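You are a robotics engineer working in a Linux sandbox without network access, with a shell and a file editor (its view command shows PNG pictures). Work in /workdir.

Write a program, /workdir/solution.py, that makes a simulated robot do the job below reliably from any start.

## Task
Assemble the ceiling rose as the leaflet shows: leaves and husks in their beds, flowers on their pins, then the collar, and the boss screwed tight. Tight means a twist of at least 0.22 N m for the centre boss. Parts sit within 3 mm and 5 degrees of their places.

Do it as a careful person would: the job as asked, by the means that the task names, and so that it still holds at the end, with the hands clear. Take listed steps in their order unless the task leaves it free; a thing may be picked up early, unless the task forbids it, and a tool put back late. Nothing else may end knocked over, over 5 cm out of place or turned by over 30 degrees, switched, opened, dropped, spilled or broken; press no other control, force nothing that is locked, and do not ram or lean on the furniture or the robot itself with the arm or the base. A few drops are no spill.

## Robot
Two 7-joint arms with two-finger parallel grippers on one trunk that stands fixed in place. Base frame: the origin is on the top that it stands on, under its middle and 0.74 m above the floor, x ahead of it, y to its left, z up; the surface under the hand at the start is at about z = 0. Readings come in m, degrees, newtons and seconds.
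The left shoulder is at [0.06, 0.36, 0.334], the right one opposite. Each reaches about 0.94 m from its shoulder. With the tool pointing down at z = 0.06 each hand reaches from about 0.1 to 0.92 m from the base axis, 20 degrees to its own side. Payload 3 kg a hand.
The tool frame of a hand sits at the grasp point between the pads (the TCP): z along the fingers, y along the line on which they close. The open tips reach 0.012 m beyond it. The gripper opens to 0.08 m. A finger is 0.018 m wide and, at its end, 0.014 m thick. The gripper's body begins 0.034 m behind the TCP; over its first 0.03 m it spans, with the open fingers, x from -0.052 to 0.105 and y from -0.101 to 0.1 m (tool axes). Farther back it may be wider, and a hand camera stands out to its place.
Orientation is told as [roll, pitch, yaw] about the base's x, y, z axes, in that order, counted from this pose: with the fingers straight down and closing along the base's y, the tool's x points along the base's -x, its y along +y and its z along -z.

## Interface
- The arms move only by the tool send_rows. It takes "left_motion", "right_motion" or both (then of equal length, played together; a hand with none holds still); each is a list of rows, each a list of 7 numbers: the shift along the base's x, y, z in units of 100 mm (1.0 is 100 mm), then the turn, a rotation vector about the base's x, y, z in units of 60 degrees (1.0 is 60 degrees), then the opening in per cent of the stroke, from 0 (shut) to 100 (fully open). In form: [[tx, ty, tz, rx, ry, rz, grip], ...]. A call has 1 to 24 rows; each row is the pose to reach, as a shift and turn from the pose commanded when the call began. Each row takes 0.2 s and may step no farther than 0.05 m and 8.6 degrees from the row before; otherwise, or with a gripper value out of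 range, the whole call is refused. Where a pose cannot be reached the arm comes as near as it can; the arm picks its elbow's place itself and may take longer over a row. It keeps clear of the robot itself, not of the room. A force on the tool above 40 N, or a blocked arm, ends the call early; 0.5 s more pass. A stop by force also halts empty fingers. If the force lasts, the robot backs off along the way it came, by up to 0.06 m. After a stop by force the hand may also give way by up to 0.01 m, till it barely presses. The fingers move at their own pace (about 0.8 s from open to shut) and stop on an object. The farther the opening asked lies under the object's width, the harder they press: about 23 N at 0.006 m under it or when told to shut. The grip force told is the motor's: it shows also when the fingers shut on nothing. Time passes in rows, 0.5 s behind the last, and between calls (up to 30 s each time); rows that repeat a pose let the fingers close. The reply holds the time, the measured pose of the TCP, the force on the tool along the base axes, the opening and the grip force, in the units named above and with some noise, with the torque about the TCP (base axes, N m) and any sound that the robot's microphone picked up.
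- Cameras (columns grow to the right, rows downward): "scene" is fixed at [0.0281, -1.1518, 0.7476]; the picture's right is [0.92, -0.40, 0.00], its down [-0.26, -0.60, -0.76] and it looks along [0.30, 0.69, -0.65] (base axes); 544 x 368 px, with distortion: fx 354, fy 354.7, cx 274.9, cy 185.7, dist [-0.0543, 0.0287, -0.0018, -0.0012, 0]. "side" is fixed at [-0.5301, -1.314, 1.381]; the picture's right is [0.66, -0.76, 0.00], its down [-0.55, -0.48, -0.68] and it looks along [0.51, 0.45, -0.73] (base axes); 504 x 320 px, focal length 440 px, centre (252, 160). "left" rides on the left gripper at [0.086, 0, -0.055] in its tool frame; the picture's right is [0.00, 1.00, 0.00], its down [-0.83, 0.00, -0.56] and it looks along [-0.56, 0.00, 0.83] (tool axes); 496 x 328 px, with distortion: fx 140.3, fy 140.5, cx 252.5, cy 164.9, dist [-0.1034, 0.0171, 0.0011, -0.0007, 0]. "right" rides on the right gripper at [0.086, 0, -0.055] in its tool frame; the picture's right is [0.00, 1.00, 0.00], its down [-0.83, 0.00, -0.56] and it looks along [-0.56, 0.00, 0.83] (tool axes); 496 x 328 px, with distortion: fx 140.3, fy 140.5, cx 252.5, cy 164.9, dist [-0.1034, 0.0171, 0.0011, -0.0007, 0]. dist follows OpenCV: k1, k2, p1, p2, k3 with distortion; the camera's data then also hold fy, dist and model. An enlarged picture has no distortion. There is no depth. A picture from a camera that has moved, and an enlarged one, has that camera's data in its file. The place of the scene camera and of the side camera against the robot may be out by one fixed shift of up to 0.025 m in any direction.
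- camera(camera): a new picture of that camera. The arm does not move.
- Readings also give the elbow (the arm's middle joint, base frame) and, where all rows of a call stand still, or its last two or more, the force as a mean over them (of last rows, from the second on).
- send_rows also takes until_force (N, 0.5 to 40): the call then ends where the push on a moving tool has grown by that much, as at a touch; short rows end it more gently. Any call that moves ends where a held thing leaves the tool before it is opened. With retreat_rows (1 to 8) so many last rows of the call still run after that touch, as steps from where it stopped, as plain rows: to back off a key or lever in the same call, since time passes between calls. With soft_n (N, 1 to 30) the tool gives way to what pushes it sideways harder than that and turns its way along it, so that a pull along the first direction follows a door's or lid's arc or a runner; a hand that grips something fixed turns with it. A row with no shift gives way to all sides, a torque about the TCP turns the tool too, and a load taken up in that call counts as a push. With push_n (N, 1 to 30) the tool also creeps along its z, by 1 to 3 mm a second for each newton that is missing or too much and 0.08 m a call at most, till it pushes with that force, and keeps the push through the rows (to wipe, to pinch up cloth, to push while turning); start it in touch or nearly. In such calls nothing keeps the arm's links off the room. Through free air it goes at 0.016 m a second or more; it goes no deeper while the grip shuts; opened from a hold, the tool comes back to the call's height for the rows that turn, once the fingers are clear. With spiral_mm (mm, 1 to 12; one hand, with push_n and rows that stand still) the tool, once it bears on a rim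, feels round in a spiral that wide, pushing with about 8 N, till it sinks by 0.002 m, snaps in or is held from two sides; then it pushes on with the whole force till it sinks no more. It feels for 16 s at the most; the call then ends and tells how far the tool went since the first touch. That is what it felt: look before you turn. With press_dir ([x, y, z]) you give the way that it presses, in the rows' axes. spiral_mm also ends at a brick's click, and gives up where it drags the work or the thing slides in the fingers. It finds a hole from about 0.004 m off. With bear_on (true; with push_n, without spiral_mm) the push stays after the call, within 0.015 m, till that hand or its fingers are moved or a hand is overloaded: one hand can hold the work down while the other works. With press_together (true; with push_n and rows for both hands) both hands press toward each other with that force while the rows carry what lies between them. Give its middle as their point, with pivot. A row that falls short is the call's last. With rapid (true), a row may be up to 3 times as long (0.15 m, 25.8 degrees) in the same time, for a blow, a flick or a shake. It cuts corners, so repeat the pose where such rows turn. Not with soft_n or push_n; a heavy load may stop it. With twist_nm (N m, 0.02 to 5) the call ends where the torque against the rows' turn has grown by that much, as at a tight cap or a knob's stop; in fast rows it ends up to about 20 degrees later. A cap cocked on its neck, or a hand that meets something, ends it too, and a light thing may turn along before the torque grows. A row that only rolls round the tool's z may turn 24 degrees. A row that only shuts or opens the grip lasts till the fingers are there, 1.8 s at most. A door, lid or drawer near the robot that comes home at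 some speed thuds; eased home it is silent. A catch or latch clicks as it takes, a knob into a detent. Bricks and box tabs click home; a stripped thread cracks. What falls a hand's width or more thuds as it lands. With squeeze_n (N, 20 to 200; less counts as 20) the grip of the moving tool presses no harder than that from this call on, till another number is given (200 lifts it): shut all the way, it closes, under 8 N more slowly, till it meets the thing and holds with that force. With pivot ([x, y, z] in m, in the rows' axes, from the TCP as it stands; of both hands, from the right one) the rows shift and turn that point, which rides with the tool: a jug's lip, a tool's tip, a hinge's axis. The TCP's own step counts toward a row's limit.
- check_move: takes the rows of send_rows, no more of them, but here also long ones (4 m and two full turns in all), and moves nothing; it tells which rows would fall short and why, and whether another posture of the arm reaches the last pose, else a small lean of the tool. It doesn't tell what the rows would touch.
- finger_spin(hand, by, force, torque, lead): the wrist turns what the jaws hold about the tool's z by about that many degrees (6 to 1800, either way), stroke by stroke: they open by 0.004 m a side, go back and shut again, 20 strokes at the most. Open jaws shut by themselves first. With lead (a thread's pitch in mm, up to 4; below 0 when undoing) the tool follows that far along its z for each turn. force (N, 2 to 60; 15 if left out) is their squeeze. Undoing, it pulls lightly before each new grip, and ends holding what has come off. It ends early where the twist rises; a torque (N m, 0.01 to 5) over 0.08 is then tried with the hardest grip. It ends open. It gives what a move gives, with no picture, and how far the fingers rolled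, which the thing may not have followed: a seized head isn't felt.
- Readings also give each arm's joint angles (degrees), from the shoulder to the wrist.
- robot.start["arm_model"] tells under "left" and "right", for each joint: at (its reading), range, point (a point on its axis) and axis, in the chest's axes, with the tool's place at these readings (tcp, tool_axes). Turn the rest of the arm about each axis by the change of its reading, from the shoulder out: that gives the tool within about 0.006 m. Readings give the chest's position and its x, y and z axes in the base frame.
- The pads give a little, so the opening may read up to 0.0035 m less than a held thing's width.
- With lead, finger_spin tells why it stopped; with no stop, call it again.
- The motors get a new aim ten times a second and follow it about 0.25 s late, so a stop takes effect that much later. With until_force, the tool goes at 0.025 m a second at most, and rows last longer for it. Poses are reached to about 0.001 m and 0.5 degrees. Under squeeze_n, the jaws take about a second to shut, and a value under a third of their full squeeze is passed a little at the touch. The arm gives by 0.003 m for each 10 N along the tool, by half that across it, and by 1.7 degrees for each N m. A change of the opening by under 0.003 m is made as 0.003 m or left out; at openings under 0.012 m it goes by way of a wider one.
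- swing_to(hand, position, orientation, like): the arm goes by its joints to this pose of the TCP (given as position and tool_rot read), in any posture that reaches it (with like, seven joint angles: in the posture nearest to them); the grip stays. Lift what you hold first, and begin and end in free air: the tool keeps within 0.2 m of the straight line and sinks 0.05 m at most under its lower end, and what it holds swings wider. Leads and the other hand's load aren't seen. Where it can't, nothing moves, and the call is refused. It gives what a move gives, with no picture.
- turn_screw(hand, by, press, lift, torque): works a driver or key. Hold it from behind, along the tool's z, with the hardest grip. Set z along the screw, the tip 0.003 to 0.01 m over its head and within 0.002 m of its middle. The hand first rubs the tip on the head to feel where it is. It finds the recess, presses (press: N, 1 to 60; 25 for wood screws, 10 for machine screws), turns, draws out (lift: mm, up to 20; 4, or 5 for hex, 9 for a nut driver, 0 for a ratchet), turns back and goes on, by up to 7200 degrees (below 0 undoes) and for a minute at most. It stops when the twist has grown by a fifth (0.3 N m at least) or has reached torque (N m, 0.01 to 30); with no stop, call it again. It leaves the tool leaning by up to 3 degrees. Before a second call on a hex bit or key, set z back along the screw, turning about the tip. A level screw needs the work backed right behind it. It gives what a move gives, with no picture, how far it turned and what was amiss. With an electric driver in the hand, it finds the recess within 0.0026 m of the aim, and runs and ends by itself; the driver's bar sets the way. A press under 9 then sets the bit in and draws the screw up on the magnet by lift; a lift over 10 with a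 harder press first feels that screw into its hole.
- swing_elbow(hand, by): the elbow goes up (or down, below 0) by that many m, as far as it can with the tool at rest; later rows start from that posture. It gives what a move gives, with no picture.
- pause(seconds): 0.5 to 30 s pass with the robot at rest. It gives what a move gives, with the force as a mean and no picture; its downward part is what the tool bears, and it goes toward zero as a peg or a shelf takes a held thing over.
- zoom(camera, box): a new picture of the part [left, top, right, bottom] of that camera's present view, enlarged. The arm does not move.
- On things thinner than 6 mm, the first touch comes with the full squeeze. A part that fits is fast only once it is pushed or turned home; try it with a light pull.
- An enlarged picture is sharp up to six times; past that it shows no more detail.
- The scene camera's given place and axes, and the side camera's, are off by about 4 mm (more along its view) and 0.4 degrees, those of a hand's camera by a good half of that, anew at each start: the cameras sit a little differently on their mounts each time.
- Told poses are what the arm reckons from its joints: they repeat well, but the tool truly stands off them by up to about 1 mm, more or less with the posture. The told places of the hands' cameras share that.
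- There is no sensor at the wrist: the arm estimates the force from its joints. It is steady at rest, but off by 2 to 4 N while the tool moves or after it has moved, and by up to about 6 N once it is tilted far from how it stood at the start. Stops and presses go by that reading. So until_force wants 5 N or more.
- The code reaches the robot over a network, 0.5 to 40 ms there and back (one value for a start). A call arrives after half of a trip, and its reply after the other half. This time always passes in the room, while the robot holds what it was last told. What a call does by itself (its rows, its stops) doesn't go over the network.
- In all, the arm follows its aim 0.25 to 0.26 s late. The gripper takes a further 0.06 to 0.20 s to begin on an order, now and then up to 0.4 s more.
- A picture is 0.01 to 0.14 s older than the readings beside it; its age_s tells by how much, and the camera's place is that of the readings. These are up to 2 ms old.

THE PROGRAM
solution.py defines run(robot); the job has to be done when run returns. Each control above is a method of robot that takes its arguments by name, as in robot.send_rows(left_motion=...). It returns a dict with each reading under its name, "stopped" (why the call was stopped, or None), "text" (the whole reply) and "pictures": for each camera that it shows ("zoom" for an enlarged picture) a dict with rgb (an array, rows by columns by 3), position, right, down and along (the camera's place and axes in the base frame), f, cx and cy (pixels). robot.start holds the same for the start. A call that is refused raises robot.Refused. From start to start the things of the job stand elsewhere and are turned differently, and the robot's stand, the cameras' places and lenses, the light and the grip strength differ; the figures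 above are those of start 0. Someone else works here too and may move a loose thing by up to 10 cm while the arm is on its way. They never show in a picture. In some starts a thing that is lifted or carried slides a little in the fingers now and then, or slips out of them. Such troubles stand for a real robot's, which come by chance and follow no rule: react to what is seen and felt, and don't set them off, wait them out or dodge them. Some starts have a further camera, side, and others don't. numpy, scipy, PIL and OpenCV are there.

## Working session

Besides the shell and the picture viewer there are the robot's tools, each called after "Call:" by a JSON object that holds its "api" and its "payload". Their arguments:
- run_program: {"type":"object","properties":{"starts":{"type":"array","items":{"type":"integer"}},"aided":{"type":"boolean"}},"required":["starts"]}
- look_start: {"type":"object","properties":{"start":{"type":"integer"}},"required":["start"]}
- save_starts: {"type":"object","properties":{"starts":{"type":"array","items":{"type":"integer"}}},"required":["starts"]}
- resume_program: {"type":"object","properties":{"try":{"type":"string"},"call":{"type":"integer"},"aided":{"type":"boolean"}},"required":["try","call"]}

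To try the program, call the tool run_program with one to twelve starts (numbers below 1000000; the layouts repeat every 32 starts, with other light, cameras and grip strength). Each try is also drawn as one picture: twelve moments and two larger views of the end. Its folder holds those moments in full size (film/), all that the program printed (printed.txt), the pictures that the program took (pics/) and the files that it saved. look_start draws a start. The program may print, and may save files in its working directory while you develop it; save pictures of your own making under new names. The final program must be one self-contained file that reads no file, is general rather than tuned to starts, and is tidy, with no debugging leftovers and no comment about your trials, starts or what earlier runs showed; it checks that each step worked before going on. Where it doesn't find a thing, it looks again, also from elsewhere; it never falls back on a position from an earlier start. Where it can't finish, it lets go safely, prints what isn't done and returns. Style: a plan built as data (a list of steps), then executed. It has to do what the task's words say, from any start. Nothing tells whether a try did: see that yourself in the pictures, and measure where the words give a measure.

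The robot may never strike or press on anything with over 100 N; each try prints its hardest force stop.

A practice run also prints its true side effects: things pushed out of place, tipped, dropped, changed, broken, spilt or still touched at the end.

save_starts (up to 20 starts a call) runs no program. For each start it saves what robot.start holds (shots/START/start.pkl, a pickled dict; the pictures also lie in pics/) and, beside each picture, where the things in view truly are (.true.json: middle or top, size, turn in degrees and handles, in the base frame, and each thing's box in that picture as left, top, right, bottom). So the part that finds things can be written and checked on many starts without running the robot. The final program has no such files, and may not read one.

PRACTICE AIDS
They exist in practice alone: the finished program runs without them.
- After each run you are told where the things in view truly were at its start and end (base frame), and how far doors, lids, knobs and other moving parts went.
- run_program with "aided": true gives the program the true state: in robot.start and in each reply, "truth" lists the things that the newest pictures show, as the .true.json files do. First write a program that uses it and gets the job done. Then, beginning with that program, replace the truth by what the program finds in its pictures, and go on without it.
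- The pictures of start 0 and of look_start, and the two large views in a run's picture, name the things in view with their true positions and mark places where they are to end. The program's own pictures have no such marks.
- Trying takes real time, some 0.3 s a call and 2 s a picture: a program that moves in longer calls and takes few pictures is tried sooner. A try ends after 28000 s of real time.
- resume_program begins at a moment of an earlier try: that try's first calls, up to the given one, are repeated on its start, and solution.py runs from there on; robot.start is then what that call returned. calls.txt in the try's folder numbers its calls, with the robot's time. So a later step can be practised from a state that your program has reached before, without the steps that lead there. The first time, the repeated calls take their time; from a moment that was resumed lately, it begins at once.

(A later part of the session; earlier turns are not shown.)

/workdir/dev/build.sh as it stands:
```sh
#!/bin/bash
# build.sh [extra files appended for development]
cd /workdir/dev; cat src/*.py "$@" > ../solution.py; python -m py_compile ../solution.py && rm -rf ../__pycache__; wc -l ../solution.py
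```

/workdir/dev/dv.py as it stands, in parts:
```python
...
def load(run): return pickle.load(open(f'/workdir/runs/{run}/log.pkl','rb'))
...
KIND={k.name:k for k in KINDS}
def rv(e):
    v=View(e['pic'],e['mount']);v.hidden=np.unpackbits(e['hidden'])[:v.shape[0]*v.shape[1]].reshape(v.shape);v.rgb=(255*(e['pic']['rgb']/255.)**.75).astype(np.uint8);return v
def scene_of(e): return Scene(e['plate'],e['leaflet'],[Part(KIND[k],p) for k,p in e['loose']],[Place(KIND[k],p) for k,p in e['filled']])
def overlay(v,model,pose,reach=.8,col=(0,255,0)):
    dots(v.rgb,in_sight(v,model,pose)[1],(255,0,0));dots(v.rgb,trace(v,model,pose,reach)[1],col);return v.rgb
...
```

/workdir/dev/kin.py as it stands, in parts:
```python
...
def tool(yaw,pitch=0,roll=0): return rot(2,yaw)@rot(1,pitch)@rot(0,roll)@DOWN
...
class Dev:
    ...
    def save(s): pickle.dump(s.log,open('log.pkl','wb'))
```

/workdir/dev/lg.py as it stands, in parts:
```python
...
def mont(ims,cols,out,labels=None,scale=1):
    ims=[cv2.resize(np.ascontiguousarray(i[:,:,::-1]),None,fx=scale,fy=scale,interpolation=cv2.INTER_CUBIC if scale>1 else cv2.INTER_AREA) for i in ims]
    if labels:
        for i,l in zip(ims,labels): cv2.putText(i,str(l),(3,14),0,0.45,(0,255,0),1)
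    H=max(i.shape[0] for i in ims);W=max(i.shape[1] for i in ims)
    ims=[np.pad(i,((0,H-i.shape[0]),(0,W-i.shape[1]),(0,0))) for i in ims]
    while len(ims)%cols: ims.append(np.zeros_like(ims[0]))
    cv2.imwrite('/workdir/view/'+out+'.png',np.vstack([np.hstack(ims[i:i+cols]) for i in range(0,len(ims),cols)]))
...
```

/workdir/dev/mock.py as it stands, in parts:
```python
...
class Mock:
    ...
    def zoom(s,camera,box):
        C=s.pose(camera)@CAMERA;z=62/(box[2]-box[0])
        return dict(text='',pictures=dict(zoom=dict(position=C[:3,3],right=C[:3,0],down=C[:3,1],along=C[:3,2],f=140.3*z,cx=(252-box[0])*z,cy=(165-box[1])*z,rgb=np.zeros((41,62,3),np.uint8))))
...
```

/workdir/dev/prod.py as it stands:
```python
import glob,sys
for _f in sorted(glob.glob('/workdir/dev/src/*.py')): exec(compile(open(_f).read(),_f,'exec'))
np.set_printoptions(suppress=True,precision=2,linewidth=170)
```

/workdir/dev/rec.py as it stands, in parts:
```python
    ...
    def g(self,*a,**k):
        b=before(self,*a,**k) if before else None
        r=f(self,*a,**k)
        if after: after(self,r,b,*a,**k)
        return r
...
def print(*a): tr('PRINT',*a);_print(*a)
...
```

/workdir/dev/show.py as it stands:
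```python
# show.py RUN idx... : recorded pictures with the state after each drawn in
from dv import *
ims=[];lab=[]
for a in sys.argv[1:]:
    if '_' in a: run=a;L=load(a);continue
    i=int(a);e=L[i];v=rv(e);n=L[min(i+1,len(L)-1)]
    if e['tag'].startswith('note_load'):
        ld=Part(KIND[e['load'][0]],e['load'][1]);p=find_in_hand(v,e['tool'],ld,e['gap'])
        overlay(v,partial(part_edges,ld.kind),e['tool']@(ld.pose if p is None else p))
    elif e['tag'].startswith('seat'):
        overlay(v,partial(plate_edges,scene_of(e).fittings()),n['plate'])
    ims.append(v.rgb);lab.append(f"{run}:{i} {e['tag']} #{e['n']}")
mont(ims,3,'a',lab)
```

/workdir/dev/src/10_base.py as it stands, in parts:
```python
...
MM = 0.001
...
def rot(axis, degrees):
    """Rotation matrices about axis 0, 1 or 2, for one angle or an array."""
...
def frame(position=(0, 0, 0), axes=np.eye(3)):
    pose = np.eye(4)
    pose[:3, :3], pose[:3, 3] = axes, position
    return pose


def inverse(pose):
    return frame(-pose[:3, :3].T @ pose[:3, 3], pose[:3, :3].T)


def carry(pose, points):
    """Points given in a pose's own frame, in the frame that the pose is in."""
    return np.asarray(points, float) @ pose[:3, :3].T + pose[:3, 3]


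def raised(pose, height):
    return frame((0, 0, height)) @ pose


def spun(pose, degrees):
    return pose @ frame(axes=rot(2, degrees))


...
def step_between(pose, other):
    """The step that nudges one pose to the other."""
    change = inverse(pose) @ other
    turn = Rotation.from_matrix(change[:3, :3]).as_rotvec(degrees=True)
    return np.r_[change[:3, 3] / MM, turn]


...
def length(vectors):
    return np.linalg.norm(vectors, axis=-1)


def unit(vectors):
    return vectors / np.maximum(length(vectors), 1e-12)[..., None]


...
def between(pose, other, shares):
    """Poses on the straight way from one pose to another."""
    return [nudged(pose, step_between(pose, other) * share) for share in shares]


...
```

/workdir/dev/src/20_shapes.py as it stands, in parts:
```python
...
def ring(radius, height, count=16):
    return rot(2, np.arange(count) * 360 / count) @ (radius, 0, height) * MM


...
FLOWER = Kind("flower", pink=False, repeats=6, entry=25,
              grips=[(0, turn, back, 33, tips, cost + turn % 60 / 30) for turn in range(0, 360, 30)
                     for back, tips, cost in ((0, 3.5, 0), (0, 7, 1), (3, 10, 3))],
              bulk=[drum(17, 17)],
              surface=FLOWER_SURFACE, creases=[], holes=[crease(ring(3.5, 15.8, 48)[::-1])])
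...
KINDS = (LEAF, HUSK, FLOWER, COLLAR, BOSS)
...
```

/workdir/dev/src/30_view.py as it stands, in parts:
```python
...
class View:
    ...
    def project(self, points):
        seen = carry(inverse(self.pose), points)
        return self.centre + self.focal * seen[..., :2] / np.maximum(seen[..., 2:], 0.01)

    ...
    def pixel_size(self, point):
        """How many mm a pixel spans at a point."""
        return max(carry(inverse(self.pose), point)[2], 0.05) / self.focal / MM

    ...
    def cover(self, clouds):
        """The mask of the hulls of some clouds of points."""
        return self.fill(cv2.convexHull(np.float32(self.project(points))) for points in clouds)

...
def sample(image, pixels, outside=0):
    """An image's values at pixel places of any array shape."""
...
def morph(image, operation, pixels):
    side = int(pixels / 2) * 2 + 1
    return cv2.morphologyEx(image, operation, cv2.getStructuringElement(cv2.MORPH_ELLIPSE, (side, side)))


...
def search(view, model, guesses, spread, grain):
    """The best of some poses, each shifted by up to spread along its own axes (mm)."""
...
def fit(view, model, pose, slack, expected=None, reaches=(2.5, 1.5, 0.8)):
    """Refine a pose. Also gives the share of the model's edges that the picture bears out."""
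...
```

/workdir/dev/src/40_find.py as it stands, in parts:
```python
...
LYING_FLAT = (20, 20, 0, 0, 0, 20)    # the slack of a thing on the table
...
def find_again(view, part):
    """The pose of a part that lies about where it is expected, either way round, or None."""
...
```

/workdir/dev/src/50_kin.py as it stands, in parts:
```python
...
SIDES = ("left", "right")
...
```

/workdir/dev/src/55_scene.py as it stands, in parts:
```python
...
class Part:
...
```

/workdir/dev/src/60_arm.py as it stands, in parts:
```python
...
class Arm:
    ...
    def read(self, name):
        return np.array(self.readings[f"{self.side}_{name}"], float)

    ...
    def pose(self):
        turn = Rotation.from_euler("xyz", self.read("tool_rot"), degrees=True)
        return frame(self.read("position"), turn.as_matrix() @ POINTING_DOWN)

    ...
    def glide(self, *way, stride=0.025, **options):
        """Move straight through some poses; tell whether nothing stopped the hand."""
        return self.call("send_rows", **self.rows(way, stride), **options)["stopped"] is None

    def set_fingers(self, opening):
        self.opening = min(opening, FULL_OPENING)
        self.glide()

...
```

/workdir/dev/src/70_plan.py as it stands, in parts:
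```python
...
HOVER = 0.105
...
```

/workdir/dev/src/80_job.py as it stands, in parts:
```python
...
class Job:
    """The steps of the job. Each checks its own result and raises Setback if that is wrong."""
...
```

View /workdir/view/a.png

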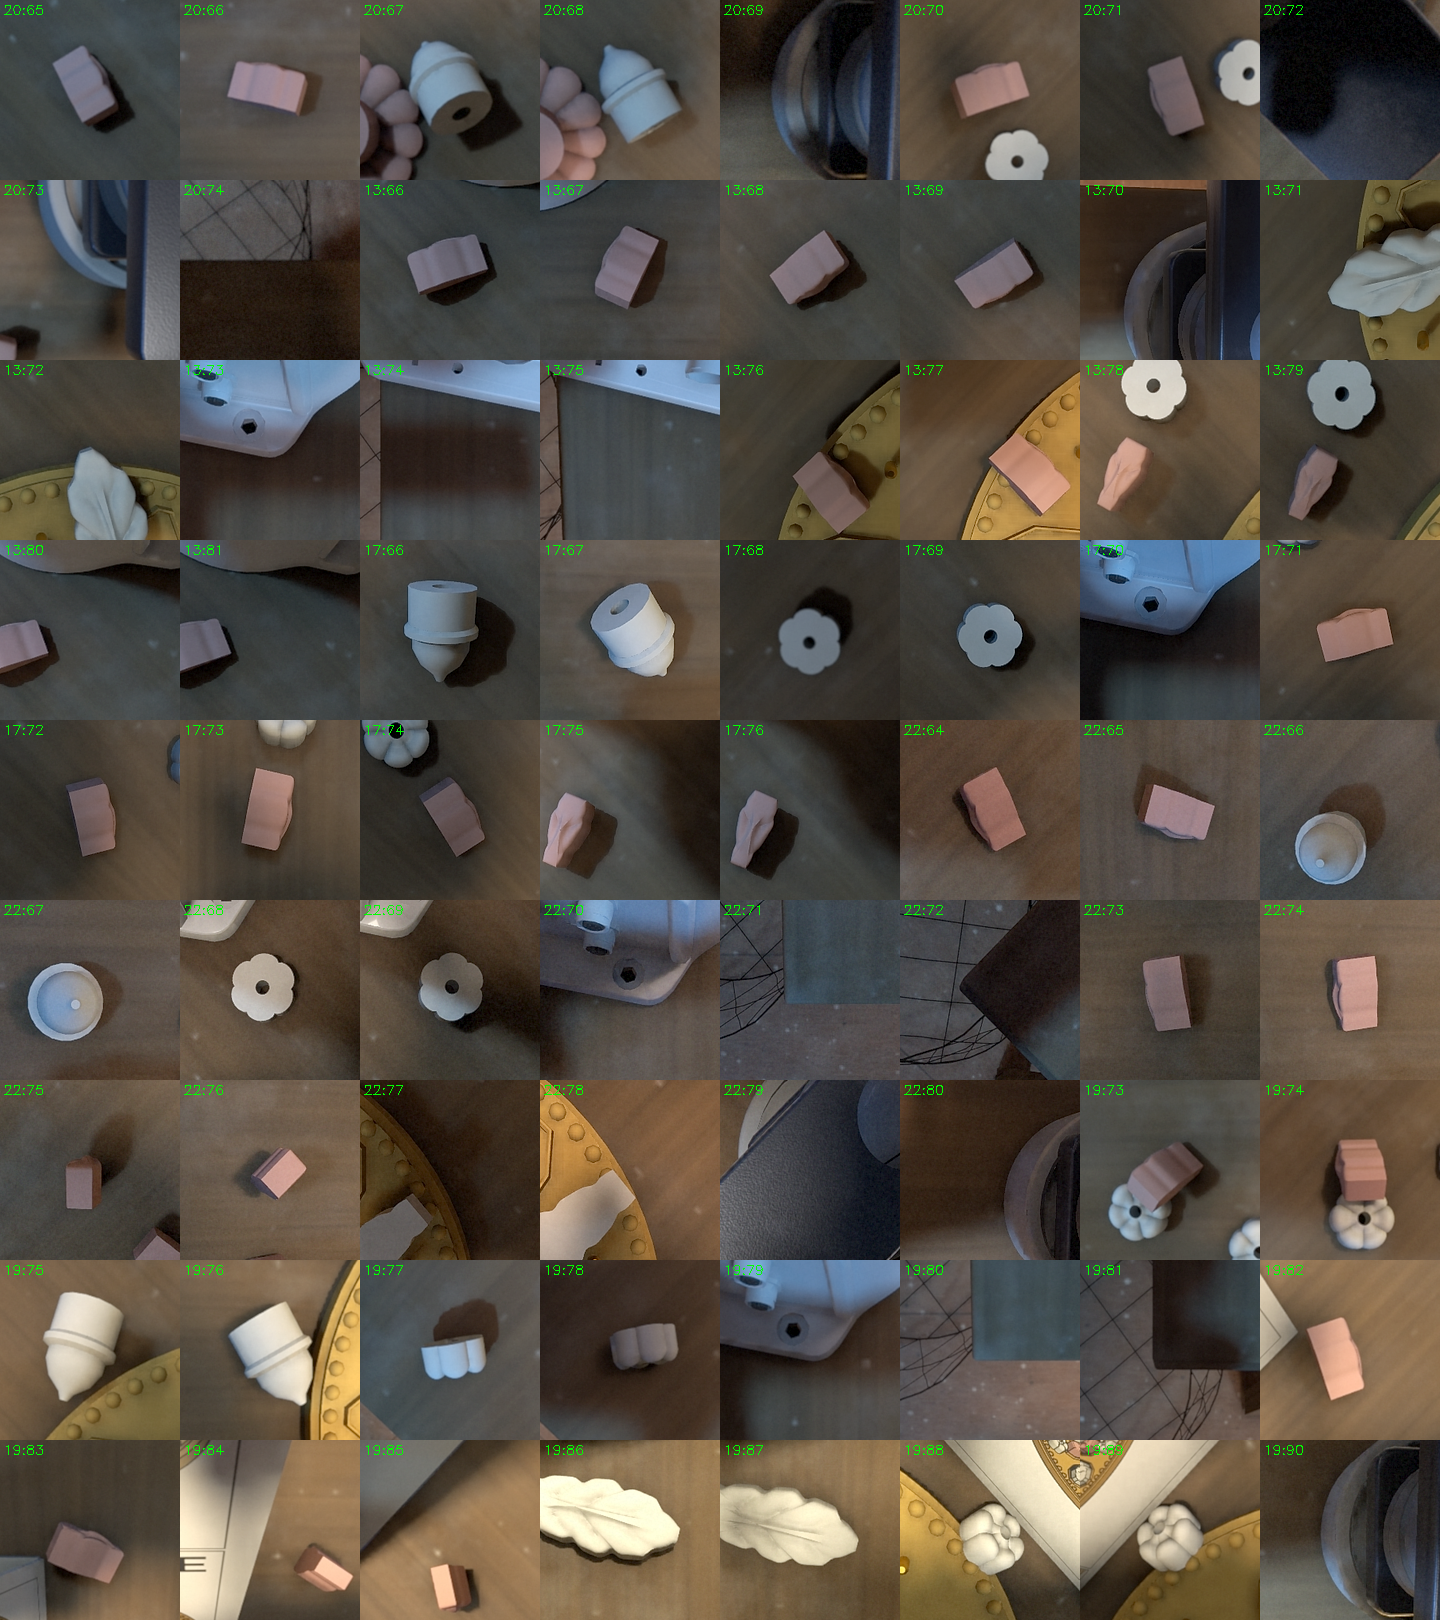

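View /workdir/view/b.png

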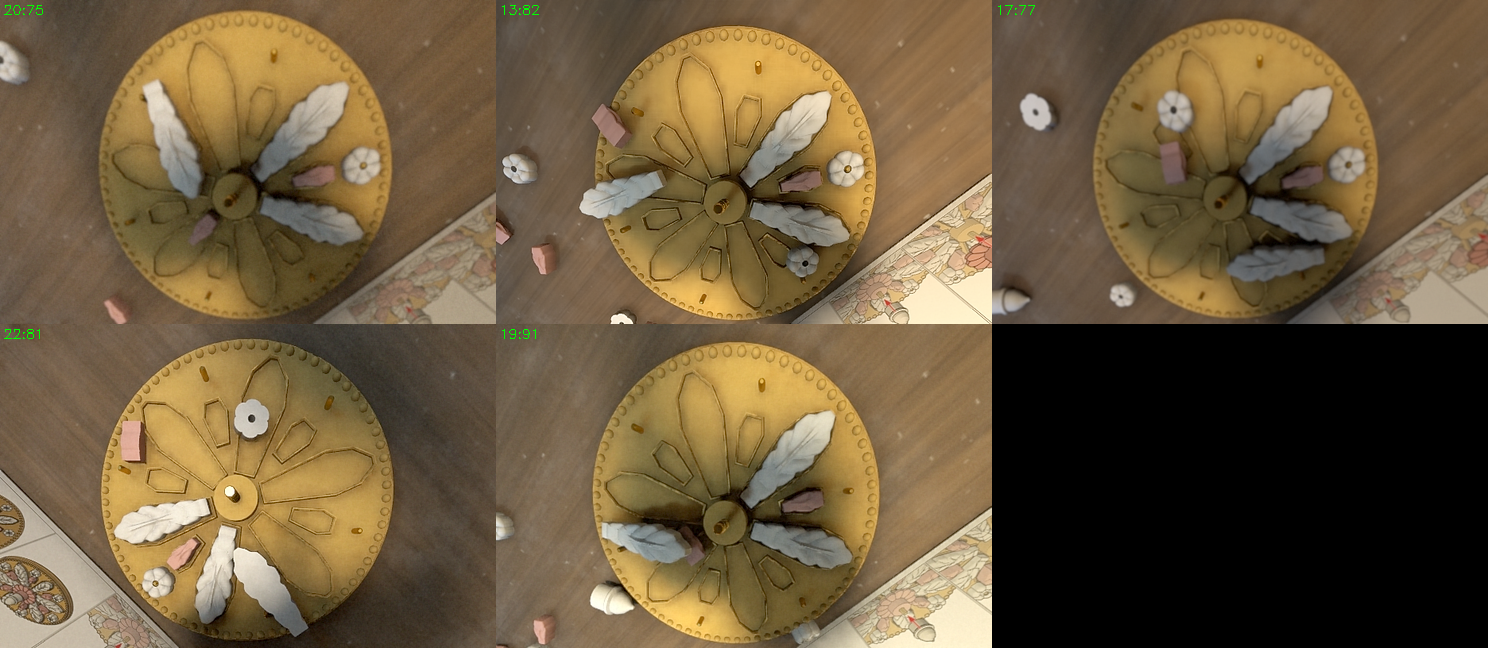

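```bash
cd /workdir/dev; export OMP_NUM_THREADS=1; cat > t17.py <<'E'
from dv import *
import glob
def relief(view,kind,pose):
    top=kind.surface[1].copy();c=top.mean(0);top[:,2]=kind.surface[4,:,2].mean()+.0015
    size=view.pixel_size(pose[:3,3])
    m=np.zeros(view.shape,np.uint8);cv2.fillPoly(m,[view.project(carry(pose,top)).round().astype(np.int32)],1)
    if kind.holes: m&=1-view.cover([carry(pose,ring(4,top[0,2]/MM))])
    m=morph(m&(1-view.hidden),cv2.MORPH_ERODE,3/size+4)>0
    if m.sum()<12: return np.nan,size
    l=cv2.GaussianBlur(view.light,(0,0),.6);v,u=np.nonzero(m);u=u-u.mean();v=v-v.mean()
    w=m.astype(np.float32);g=lambda a:cv2.GaussianBlur(a,(0,0),3/size)
    A=np.c_[u,v,u*0+1];r=l[m]-A@np.linalg.lstsq(A,l[m],rcond=None)[0];R=np.zeros_like(l);R[m]=r
    r=(R-g(R)/np.maximum(g(w),1e-6))[m]
    return np.percentile(abs(r),80),size
if __name__=='__main__':
  for run in sorted(glob.glob('../runs/01[478]_*')):
    L=load(run.split('/')[-1]);out={k:[] for k in KINDS[:3]};far={k:[] for k in KINDS[:3]};tints={}
    for e,n in zip(L,L[1:]):
        if e['tag'].startswith('note_part'):
            v=rv(e);c=e['points'].mean(0);p=min(scene_of(e).loose,key=lambda p:length(p.pose[:3,3]-c));P=find_again(v,p)
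            if P is not None and p.kind in out:
                out[p.kind].append(relief(v,p.kind,P)[0]);tints.setdefault(e['side'][0]+'wood',[]).append(np.median(v.tint));tints.setdefault(e['side'][0]+('pink' if p.kind.pink else 'white'),[]).append(np.median(sample(v.tint,v.project(carry(P,p.kind.surface[5])))))
        elif e['tag'].startswith('seat'):
            v=rv(e);tints.setdefault(e['side'][0]+'gold',[]).append(np.percentile(v.tint[v.cover([carry(e['plate'],ring(150,21))])>v.hidden],25))
    print(run[8:],*[f'{k.name} {np.sort(np.array(x)*1000)[[0,len(x)//2]].round()}' for k,x in out.items() if x],*[f'{k} {np.mean(x):.2f}~{np.std(x):.2f}' for k,x in sorted(tints.items()) if k[0]=='r'])
  for s,i,kind,z in ((13,79,FLOWER,0),(17,68,FLOWER,0),(17,69,FLOWER,0),(22,68,FLOWER,0),(22,69,FLOWER,0),(20,70,FLOWER,0),(20,71,FLOWER,0),(13,78,FLOWER,0)):
    e=load(f'018_start{s}')[i];v=rv(e);c=e['points'].mean(0);m=partial(part_edges,kind)
    P,sh=fit(v,m,search(v,m,[frame(c,rot(2,t)) for t in range(0,60,10)],(60,60,0),1.5),LYING_FLAT);print(s,i,round(sh,2),np.array(relief(v,kind,P))*(1000,1))
E
python t17.py
```

```text
014_start1
014_start15
014_start16
014_start3
014_start31
014_start7
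017_start39 leaf [44. 60.] husk [44. 72.] flower [ 89. 101.] rgold -0.25~0.03 rpink 0.25~0.02 rwhite -0.01~0.03 rwood 0.02~0.02
017_start40 leaf [37. 53.] husk [33. 45.] flower [ 92. 104.] rgold -0.25~0.02 rpink 0.30~0.03 rwhite 0.03~0.01 rwood 0.07~0.01
017_start44 leaf [40. 52.] husk [37. 44.] flower [ 93. 113.] rgold -0.23~0.02 rpink 0.29~0.02 rwhite 0.02~0.01 rwood 0.07~0.01
017_start48 leaf [50. 57.] husk [39. 46.] flower [84. 99.] rgold -0.28~0.02 rpink 0.25~0.04 rwhite -0.02~0.03 rwood 0.01~0.03
017_start50 leaf [43. 47.]
017_start57 leaf [49. 59.] husk [33. 43.] flower [ 88. 106.] rgold -0.30~0.02 rpink 0.17~0.01 rwhite -0.06~0.01 rwood -0.02~0.02
017_start59 leaf [45. 71.] husk [38. 45.] flower [ 87. 119.] rgold -0.32~0.03 rpink 0.22~0.01 rwhite -0.03~0.04 rwood -0.02~0.03
017_start61 leaf [42. 64.] husk [38. 51.] flower [ 80. 115.] rgold -0.23~0.02 rpink 0.28~0.03 rwhite 0.04~0.05 rwood 0.05~0.03
018_start13 leaf [47. 70.] husk [39. 52.] flower [103. 114.] rgold -0.35~0.00 rpink 0.26~0.00 rwhite -0.03~0.02 rwood -0.01~0.03
018_start17 leaf [38. 68.] husk [34. 47.] flower [ 93. 113.] rgold -0.33~0.00 rpink 0.23~0.00 rwhite -0.04~0.01 rwood -0.02~0.01
018_start19 leaf [30. 52.] husk [30. 43.] flower [ 81. 125.] rgold -0.32~0.00 rpink 0.23~0.01 rwhite -0.04~0.02 rwood -0.01~0.02
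018_start20 leaf [42. 48.] husk [33. 42.] flower [ 94. 142.] rpink 0.21~0.00 rwhite -0.05~0.01 rwood 0.01~0.02
018_start22 leaf [42. 51.] husk [41. 53.] flower [119. 151.] rgold -0.31~0.01 rpink 0.23~0.02 rwhite -0.02~0.01 rwood 0.00~0.02
13 79 0.91 [7.2  0.53]
17 68 0.68 [6.39 0.57]
17 69 0.89 [9.48 0.56]
22 68 0.71 [15.73  0.55]
22 69 0.79 [58.06  0.54]
20 70 0.7 [7.69 0.57]
20 71 0.53 [5.95 0.57]
13 78 0.6 [5.94 0.54]
```

```bash
cd /workdir/dev; export OMP_NUM_THREADS=1; cp -r src /tmp/src_v17; cat > t18.py <<'E'
from dv import *
import glob,time
def broad(view,tool,load,gap,spread,turns,grain):
    ahead=unit(np.cross((0,0,1),tool[:3,1]))
    hinge = frame(carry(tool, (0, 0, 6 * MM)), np.c_[ahead, -tool[:3, 1], np.cross(tool[:3, 1], ahead)])
    offset = inverse(hinge) @ tool @ load.pose
    model = partial(held_edges, load.kind, offset, gap)
    pose = search(view, model, [spun(hinge, turn) for turn in turns], spread, grain)
    pose, share = fit(view, model, pose, (3, 1, 1+spread[2], 0.5, 2, 8), hinge if not spread[2] else frame(pose[:3,3],hinge[:3,:3]), reaches=(2, 1.2, 0.6))
    return step_between(hinge,pose),round(share,2),pose@offset
np.set_printoptions(precision=1)
ims=[];lab=[]
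for run in sys.argv[1:]:
    L=load(run)
    for i,e in enumerate(L):
        if e['tag'].startswith('note_load') and any(x['tag'].startswith('note_part') for x in L[i-2:i]):
            v=rv(e);ld=Part(KIND[e['load'][0]],e['load'][1])
            a=broad(v,e['tool'],ld,e['gap'],(3,1,0),range(-15,16,3),1);b=broad(v,e['tool'],ld,e['gap'],(10,1,14),range(-15,16,3),1)
            if b[1]>a[1]+.07 or length(b[0][:3])>4 or a[1]<.45:
                print(run,i,ld.kind.name,*a[:2],*b[:2]);ims.append(overlay(v,partial(part_edges,ld.kind),b[2]));lab.append(f'{run}:{i}')
if ims: mont(ims[:12],3,'a' if '017' in sys.argv[1] else 'b',lab)
E
(python t18.py $(ls ../runs | grep ^017) > /tmp/a.txt & python t18.py $(ls ../runs | grep -E '^01[58]' | sort -r) > /tmp/b.txt; wait); cat /tmp/a.txt /tmp/b.txt
```

```text
017_start40 112 leaf [  4.7  -0.7   0.5  -0.   -1.1 -11.1] 0.43 [ 6.8 -1.6 -0.7 -0.  -0.2 -8. ] 0.89
017_start44 67 husk [ 0.6 -0.4  0.6 -0.1 -0.9  0.5] 0.79 [ 7.6 -0.8  4.3 -0.   3.1 -4.7] 0.72
017_start59 40 leaf [-0.5  0.2 -0.3  0.1  0.  -3.4] 0.46 [10.2 -1.8  0.   0.  -0.9 -3.1] 0.48
018_start19 41 flower [ 1.3  0.4  0.4 -0.1  0.6 -3.6] 0.29 [-1.4  0.4 -8.2  0.  -0.4 -7. ] 0.99
015_start16 45 leaf [-0.4  1.2 -0.5  0.1  0.2 -0.9] 0.74 [-1.3  1.2 -0.8  0.1 -0.3 -0.8] 0.82
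```

```bash
cd /workdir/dev; export OMP_NUM_THREADS=1; python show.py 017_start59 26 40 41 45 59 60 017_start44 67 017_start40 112 017_start61 93; grep -E "load p|shut" ../runs/017_start59/trace.txt | head -24
```

```text
135s #89  shut 36.5 34.1
141s #94  load p26 True [ 0.   0.4  0.2  0.  -0.2  0.6] gap 36.5
148s #99  load p27 True [ 0.1  0.1 -0.1 -0.  -0.1  0. ] gap 36.5
170s #113  shut 36.7 33.6
178s #118  load p31 True [ 0.3  0.3 -0.1  0.1 -0.2  0. ] gap 36.7
185s #123  load p32 True [ 0.1 -0.1 -0.2  0.   0.6  0.2] gap 36.7
208s #136  shut 36.5 34.2
233s #151  shut 36.7 33.9
256s #166  shut 36.7 34.2
265s #171  load p40 True [-0.6 -0.2  0.3  0.1  0.   3.4] gap 36.7
272s #176  load p41 True [-0.6  0.7  0.1 -0.1 -1.1 -1.8] gap 36.7
295s #190  shut 36.3 34.1
302s #195  load p45 True [ 0.1  1.6  0.7 -0.  -0.4  0. ] gap 36.3
310s #200  load p46 True [-0.5 -0.1  0.2 -0.   0.7  0. ] gap 36.3
332s #214  shut 36.5 33.3
341s #220  load p50 True [ 0.8  0.5  0.5 -0.   0.2  0.7] gap 36.3
348s #225  load p51 True [-0.2  0.1 -0.1 -0.1 -0.1  0.1] gap 36.3
374s #239  shut 36.5 33.9
379s #243  load p54 True [ 1.1  0.3  0.9  2.9  0.6 -8.2] gap 36.5
405s #259  shut 36.7 33.8
430s #274  shut 36.7 34.0
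439s #279  load p59 True [-0.5  0.6  0.3 -0.  -0.1  0.4] gap 36.7
446s #284  load p60 True [-0.   0.4 -0.3  0.  -0.2 -0. ] gap 36.7
468s #298  shut 17.8 33.8
```

View /workdir/view/a.png

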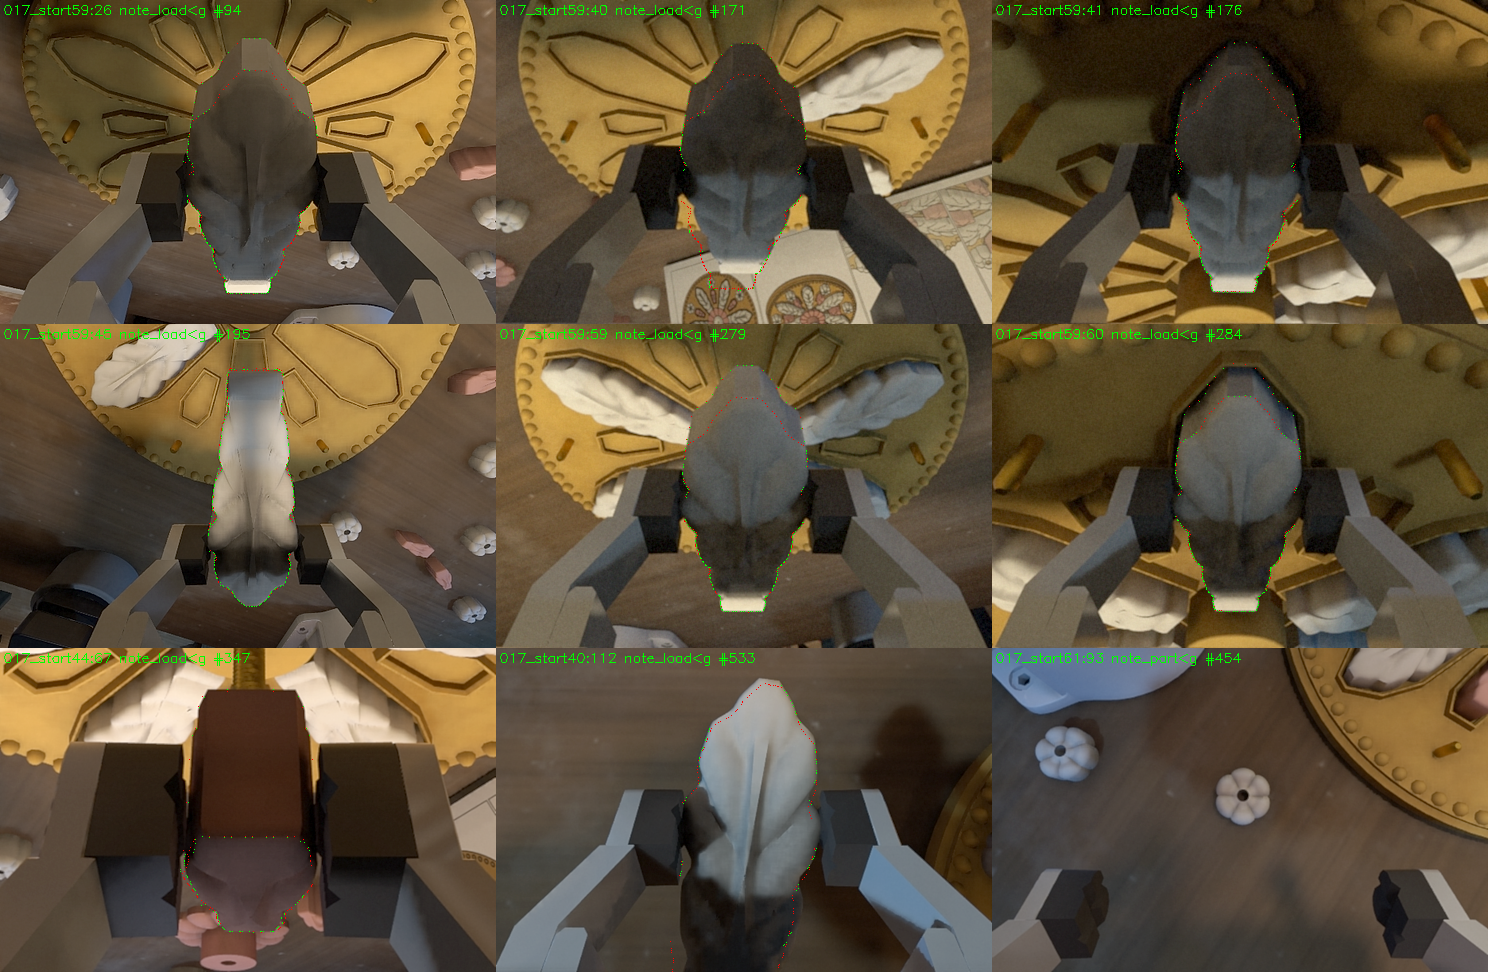

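```bash
cd /workdir/dev; sed -n 148,153p ../runs/017_start59/calls.txt; grep -n -E " (78[0-9]|79[0-1])\.[0-9] s" ../runs/017_start61/calls.txt; cat > exp11.py <<'E'
def run(robot):
    from PIL import Image
    robot.start['pictures']={c:robot.camera(camera=c)['pictures'][c] for c in SIDES}
    job=Job(robot);arm=job.arms[1];ims=[];g=float(arm.read('finger_gap'));down=arm.pose[2,3]>.08
    arm.opening=g if down else 0
    def snap():
        r=robot.zoom(camera='right',box=[160,60,345,200] if down else [170,100,335,215]);im=r['pictures']['zoom']['rgb'].copy()
        cv2.putText(im,f"z {arm.pose[2,3]*1000:.0f} gap {arm.read('finger_gap')*1000:.1f} F {arm.read('gripper_force')}",(4,16),0,.55,(0,255,0),1);ims.append(cv2.resize(im,(372,243)))
    snap()
    if down:
        P=arm.pose;G=frame(P[:3,2]*(.06,.06,0))@raised(P,-HOVER);arm.set_fingers(.053);snap()
        for T in between(P,raised(G,.025),(.25,.5,.75,1))+[raised(G,.012),G]: arm.glide(T,stride=.01);snap()
        for o in (.04,.034,.02,0): arm.set_fingers(o);snap()
    else:
        for d in (3,3,3,4,4,5,6,8,10,20,30): arm.glide(raised(arm.pose,d*MM),stride=.012);snap()
    Image.fromarray(np.vstack([np.hstack(ims[i:i+4]) for i in (0,4,8)])).save('seq.png')
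E
./build.sh exp11.py
```

```text
148 226.2 s send_rows
149 228.3 s send_rows
150 231.2 s send_rows
151 232.7 s send_rows
152 234.1 s send_rows
153 237.1 s swing_to
501:501 781.1 s send_rows
502:502 781.2 s check_move
503:503 783.1 s send_rows
504:504 785.2 s send_rows
505:505 788.2 s send_rows
506:506 789.5 s send_rows
507:507 790.9 s send_rows
1634 ../solution.py
```

Call:
{"api": "resume_program", "payload": {"try": "017_start59", "call": 151}}

```text
start 59: the program ran to its end; ended at 244 s after 25 calls; force stops 0; side effects: none; picture: runs/019_start59/film.png
truly, at the start (base frame, m): rose backplate middle [0.355, -0.015, 0.041], turned -90.0 degrees; long plaster leaf middle [0.116, 0.135, 0.01], turned -7.0 degrees; small plaster husk middle [0.623, -0.385, 0.011], turned -103.0 degrees; plaster flower middle [0.224, -0.214, 0.008], turned 77.0 degrees; long plaster leaf middle [0.217, 0.251, 0.01], turned -31.0 degrees; small plaster husk middle [0.246, -0.296, 0.011], turned -84.0 degrees; plaster flower middle [0.579, -0.292, 0.008], turned 144.0 degrees; long plaster leaf middle [0.365, 0.426, 0.01], turned -77.0 degrees; small plaster husk middle [0.404, -0.21, 0.011], turned 138.0 degrees; plaster flower middle [0.196, -0.458, 0.008], turned -85.0 degrees; long plaster leaf middle [0.366, 0.197, 0.01], turned -13.0 degrees; small plaster husk middle [0.226, -0.362, 0.011], turned 62.0 degrees; plaster flower middle [0.286, -0.365, 0.008], turned 21.0 degrees; long plaster leaf middle [0.559, 0.258, 0.01], turned -162.0 degrees; small plaster husk middle [0.586, -0.453, 0.011], turned 82.0 degrees; plaster flower middle [0.361, -0.288, 0.008], turned -155.0 degrees
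truly, at the end (base frame, m): rose backplate middle [0.355, -0.015, 0.041], turned -90.0 degrees; long plaster leaf middle [0.144, 0.147, 0.01], turned 6.0 degrees; small plaster husk middle [0.623, -0.385, 0.011], turned -103.0 degrees; plaster flower middle [0.224, -0.214, 0.008], turned 77.0 degrees; long plaster leaf middle [0.355, 0.066, 0.032], turned 90.0 degrees; small plaster husk middle [0.246, -0.296, 0.011], turned -84.0 degrees; plaster flower middle [0.579, -0.292, 0.008], turned 144.0 degrees; long plaster leaf middle [0.365, 0.426, 0.01], turned -77.0 degrees; small plaster husk middle [0.404, -0.21, 0.011], turned 138.0 degrees; plaster flower middle [0.196, -0.458, 0.008], turned -85.0 degrees; long plaster leaf middle [0.425, 0.025, 0.032], turned 30.0 degrees; small plaster husk middle [0.226, -0.362, 0.011], turned 62.0 degrees; plaster flower middle [0.286, -0.365, 0.008], turned 21.0 degrees; long plaster leaf middle [0.559, 0.258, 0.01], turned -162.0 degrees; small plaster husk middle [0.586, -0.453, 0.011], turned 82.0 degrees; plaster flower middle [0.361, -0.288, 0.008], turned -155.0 degrees
```

View /workdir/runs/019_start59/seq.png

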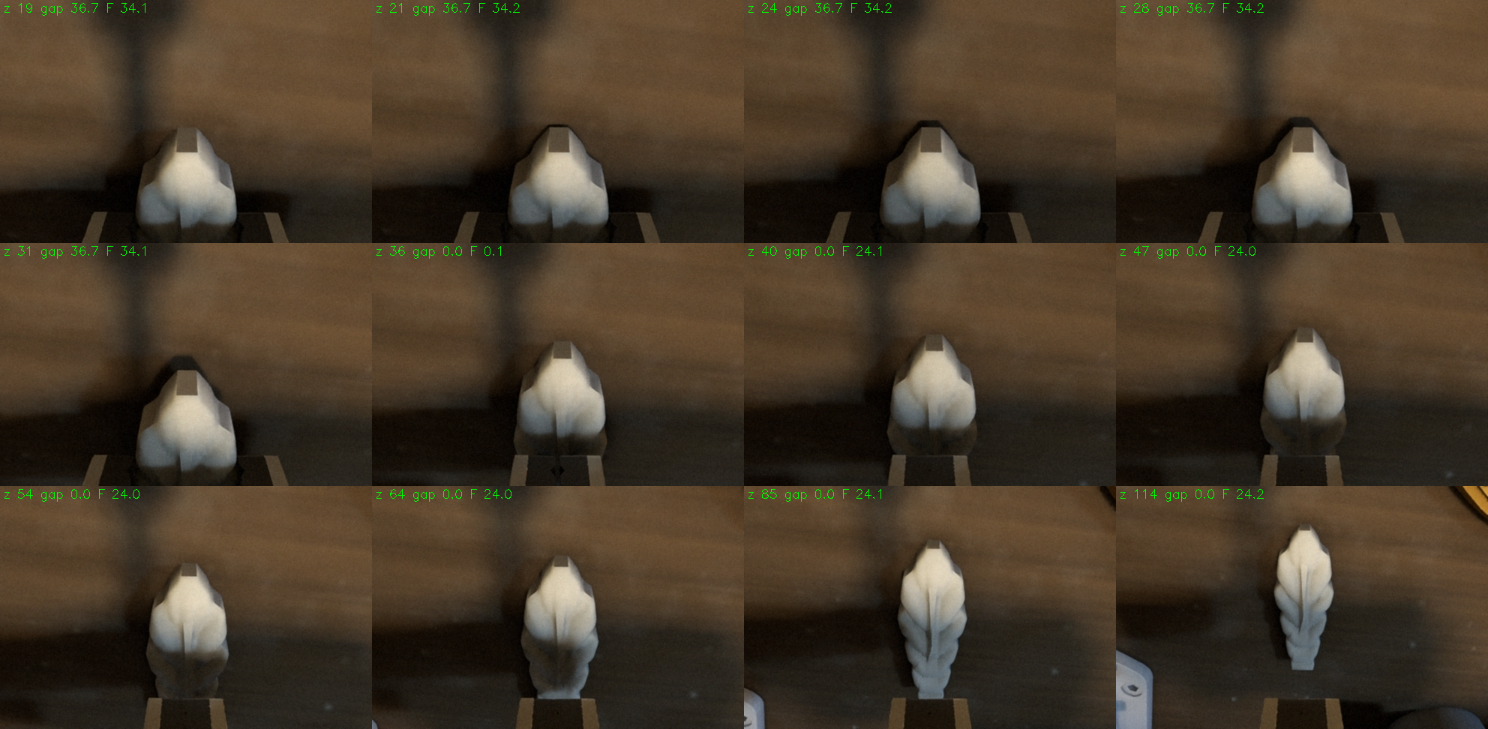

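Call:
{"api": "resume_program", "payload": {"try": "017_start61", "call": 500}}

```text
start 61: the program ran to its end; ended at 795 s after 25 calls; force stops 0; side effects: none; picture: runs/020_start61/film.png
truly, at the start (base frame, m): rose backplate middle [0.289, -0.219, 0.041], turned 0.0 degrees; long plaster leaf middle [0.225, 0.007, 0.01], turned 6.0 degrees; small plaster husk middle [0.294, -0.414, 0.011], turned -4.0 degrees; plaster flower middle [0.202, -0.615, 0.008], turned 119.0 degrees; long plaster leaf middle [0.205, 0.137, 0.01], turned 101.0 degrees; small plaster husk middle [0.246, -0.512, 0.011], turned -12.0 degrees; plaster flower middle [0.208, -0.425, 0.008], turned -177.0 degrees; long plaster leaf middle [0.348, 0.215, 0.01], turned -90.0 degrees; small plaster husk middle [0.445, -0.418, 0.011], turned -172.0 degrees; plaster flower middle [0.102, -0.463, 0.008], turned 87.0 degrees; long plaster leaf middle [0.434, 0.006, 0.01], turned -3.0 degrees; small plaster husk middle [0.492, -0.286, 0.011], turned 59.0 degrees; plaster flower middle [0.469, -0.485, 0.008], turned -62.0 degrees; long plaster leaf middle [0.555, 0.076, 0.01], turned -170.0 degrees; small plaster husk middle [0.463, -0.612, 0.011], turned -67.0 degrees; plaster flower middle [0.433, -0.72, 0.008], turned -86.0 degrees
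truly, at the end (base frame, m): rose backplate middle [0.289, -0.219, 0.041], turned 0.0 degrees; long plaster leaf middle [0.33, -0.149, 0.032], turned 60.0 degrees; small plaster husk middle [0.359, -0.18, 0.033], turned 29.0 degrees; plaster flower middle [0.291, -0.096, 0.03], turned -120.0 degrees; long plaster leaf middle [0.249, -0.148, 0.032], turned 120.0 degrees; small plaster husk middle [0.221, -0.179, 0.033], turned 149.0 degrees; plaster flower middle [0.463, -0.353, 0.008], turned 129.0 degrees; long plaster leaf middle [0.208, -0.219, 0.032], turned 180.0 degrees; small plaster husk middle [0.289, -0.141, 0.033], turned 91.0 degrees; plaster flower middle [0.102, -0.463, 0.008], turned 87.0 degrees; long plaster leaf middle [0.371, -0.22, 0.032], turned 0.0 degrees; small plaster husk middle [0.221, -0.258, 0.033], turned -150.0 degrees; plaster flower middle [0.397, -0.159, 0.03], turned -62.0 degrees; long plaster leaf middle [0.331, -0.29, 0.032], turned -60.0 degrees; small plaster husk middle [0.358, -0.26, 0.033], turned -32.0 degrees; plaster flower middle [0.433, -0.72, 0.008], turned -86.0 degrees
```

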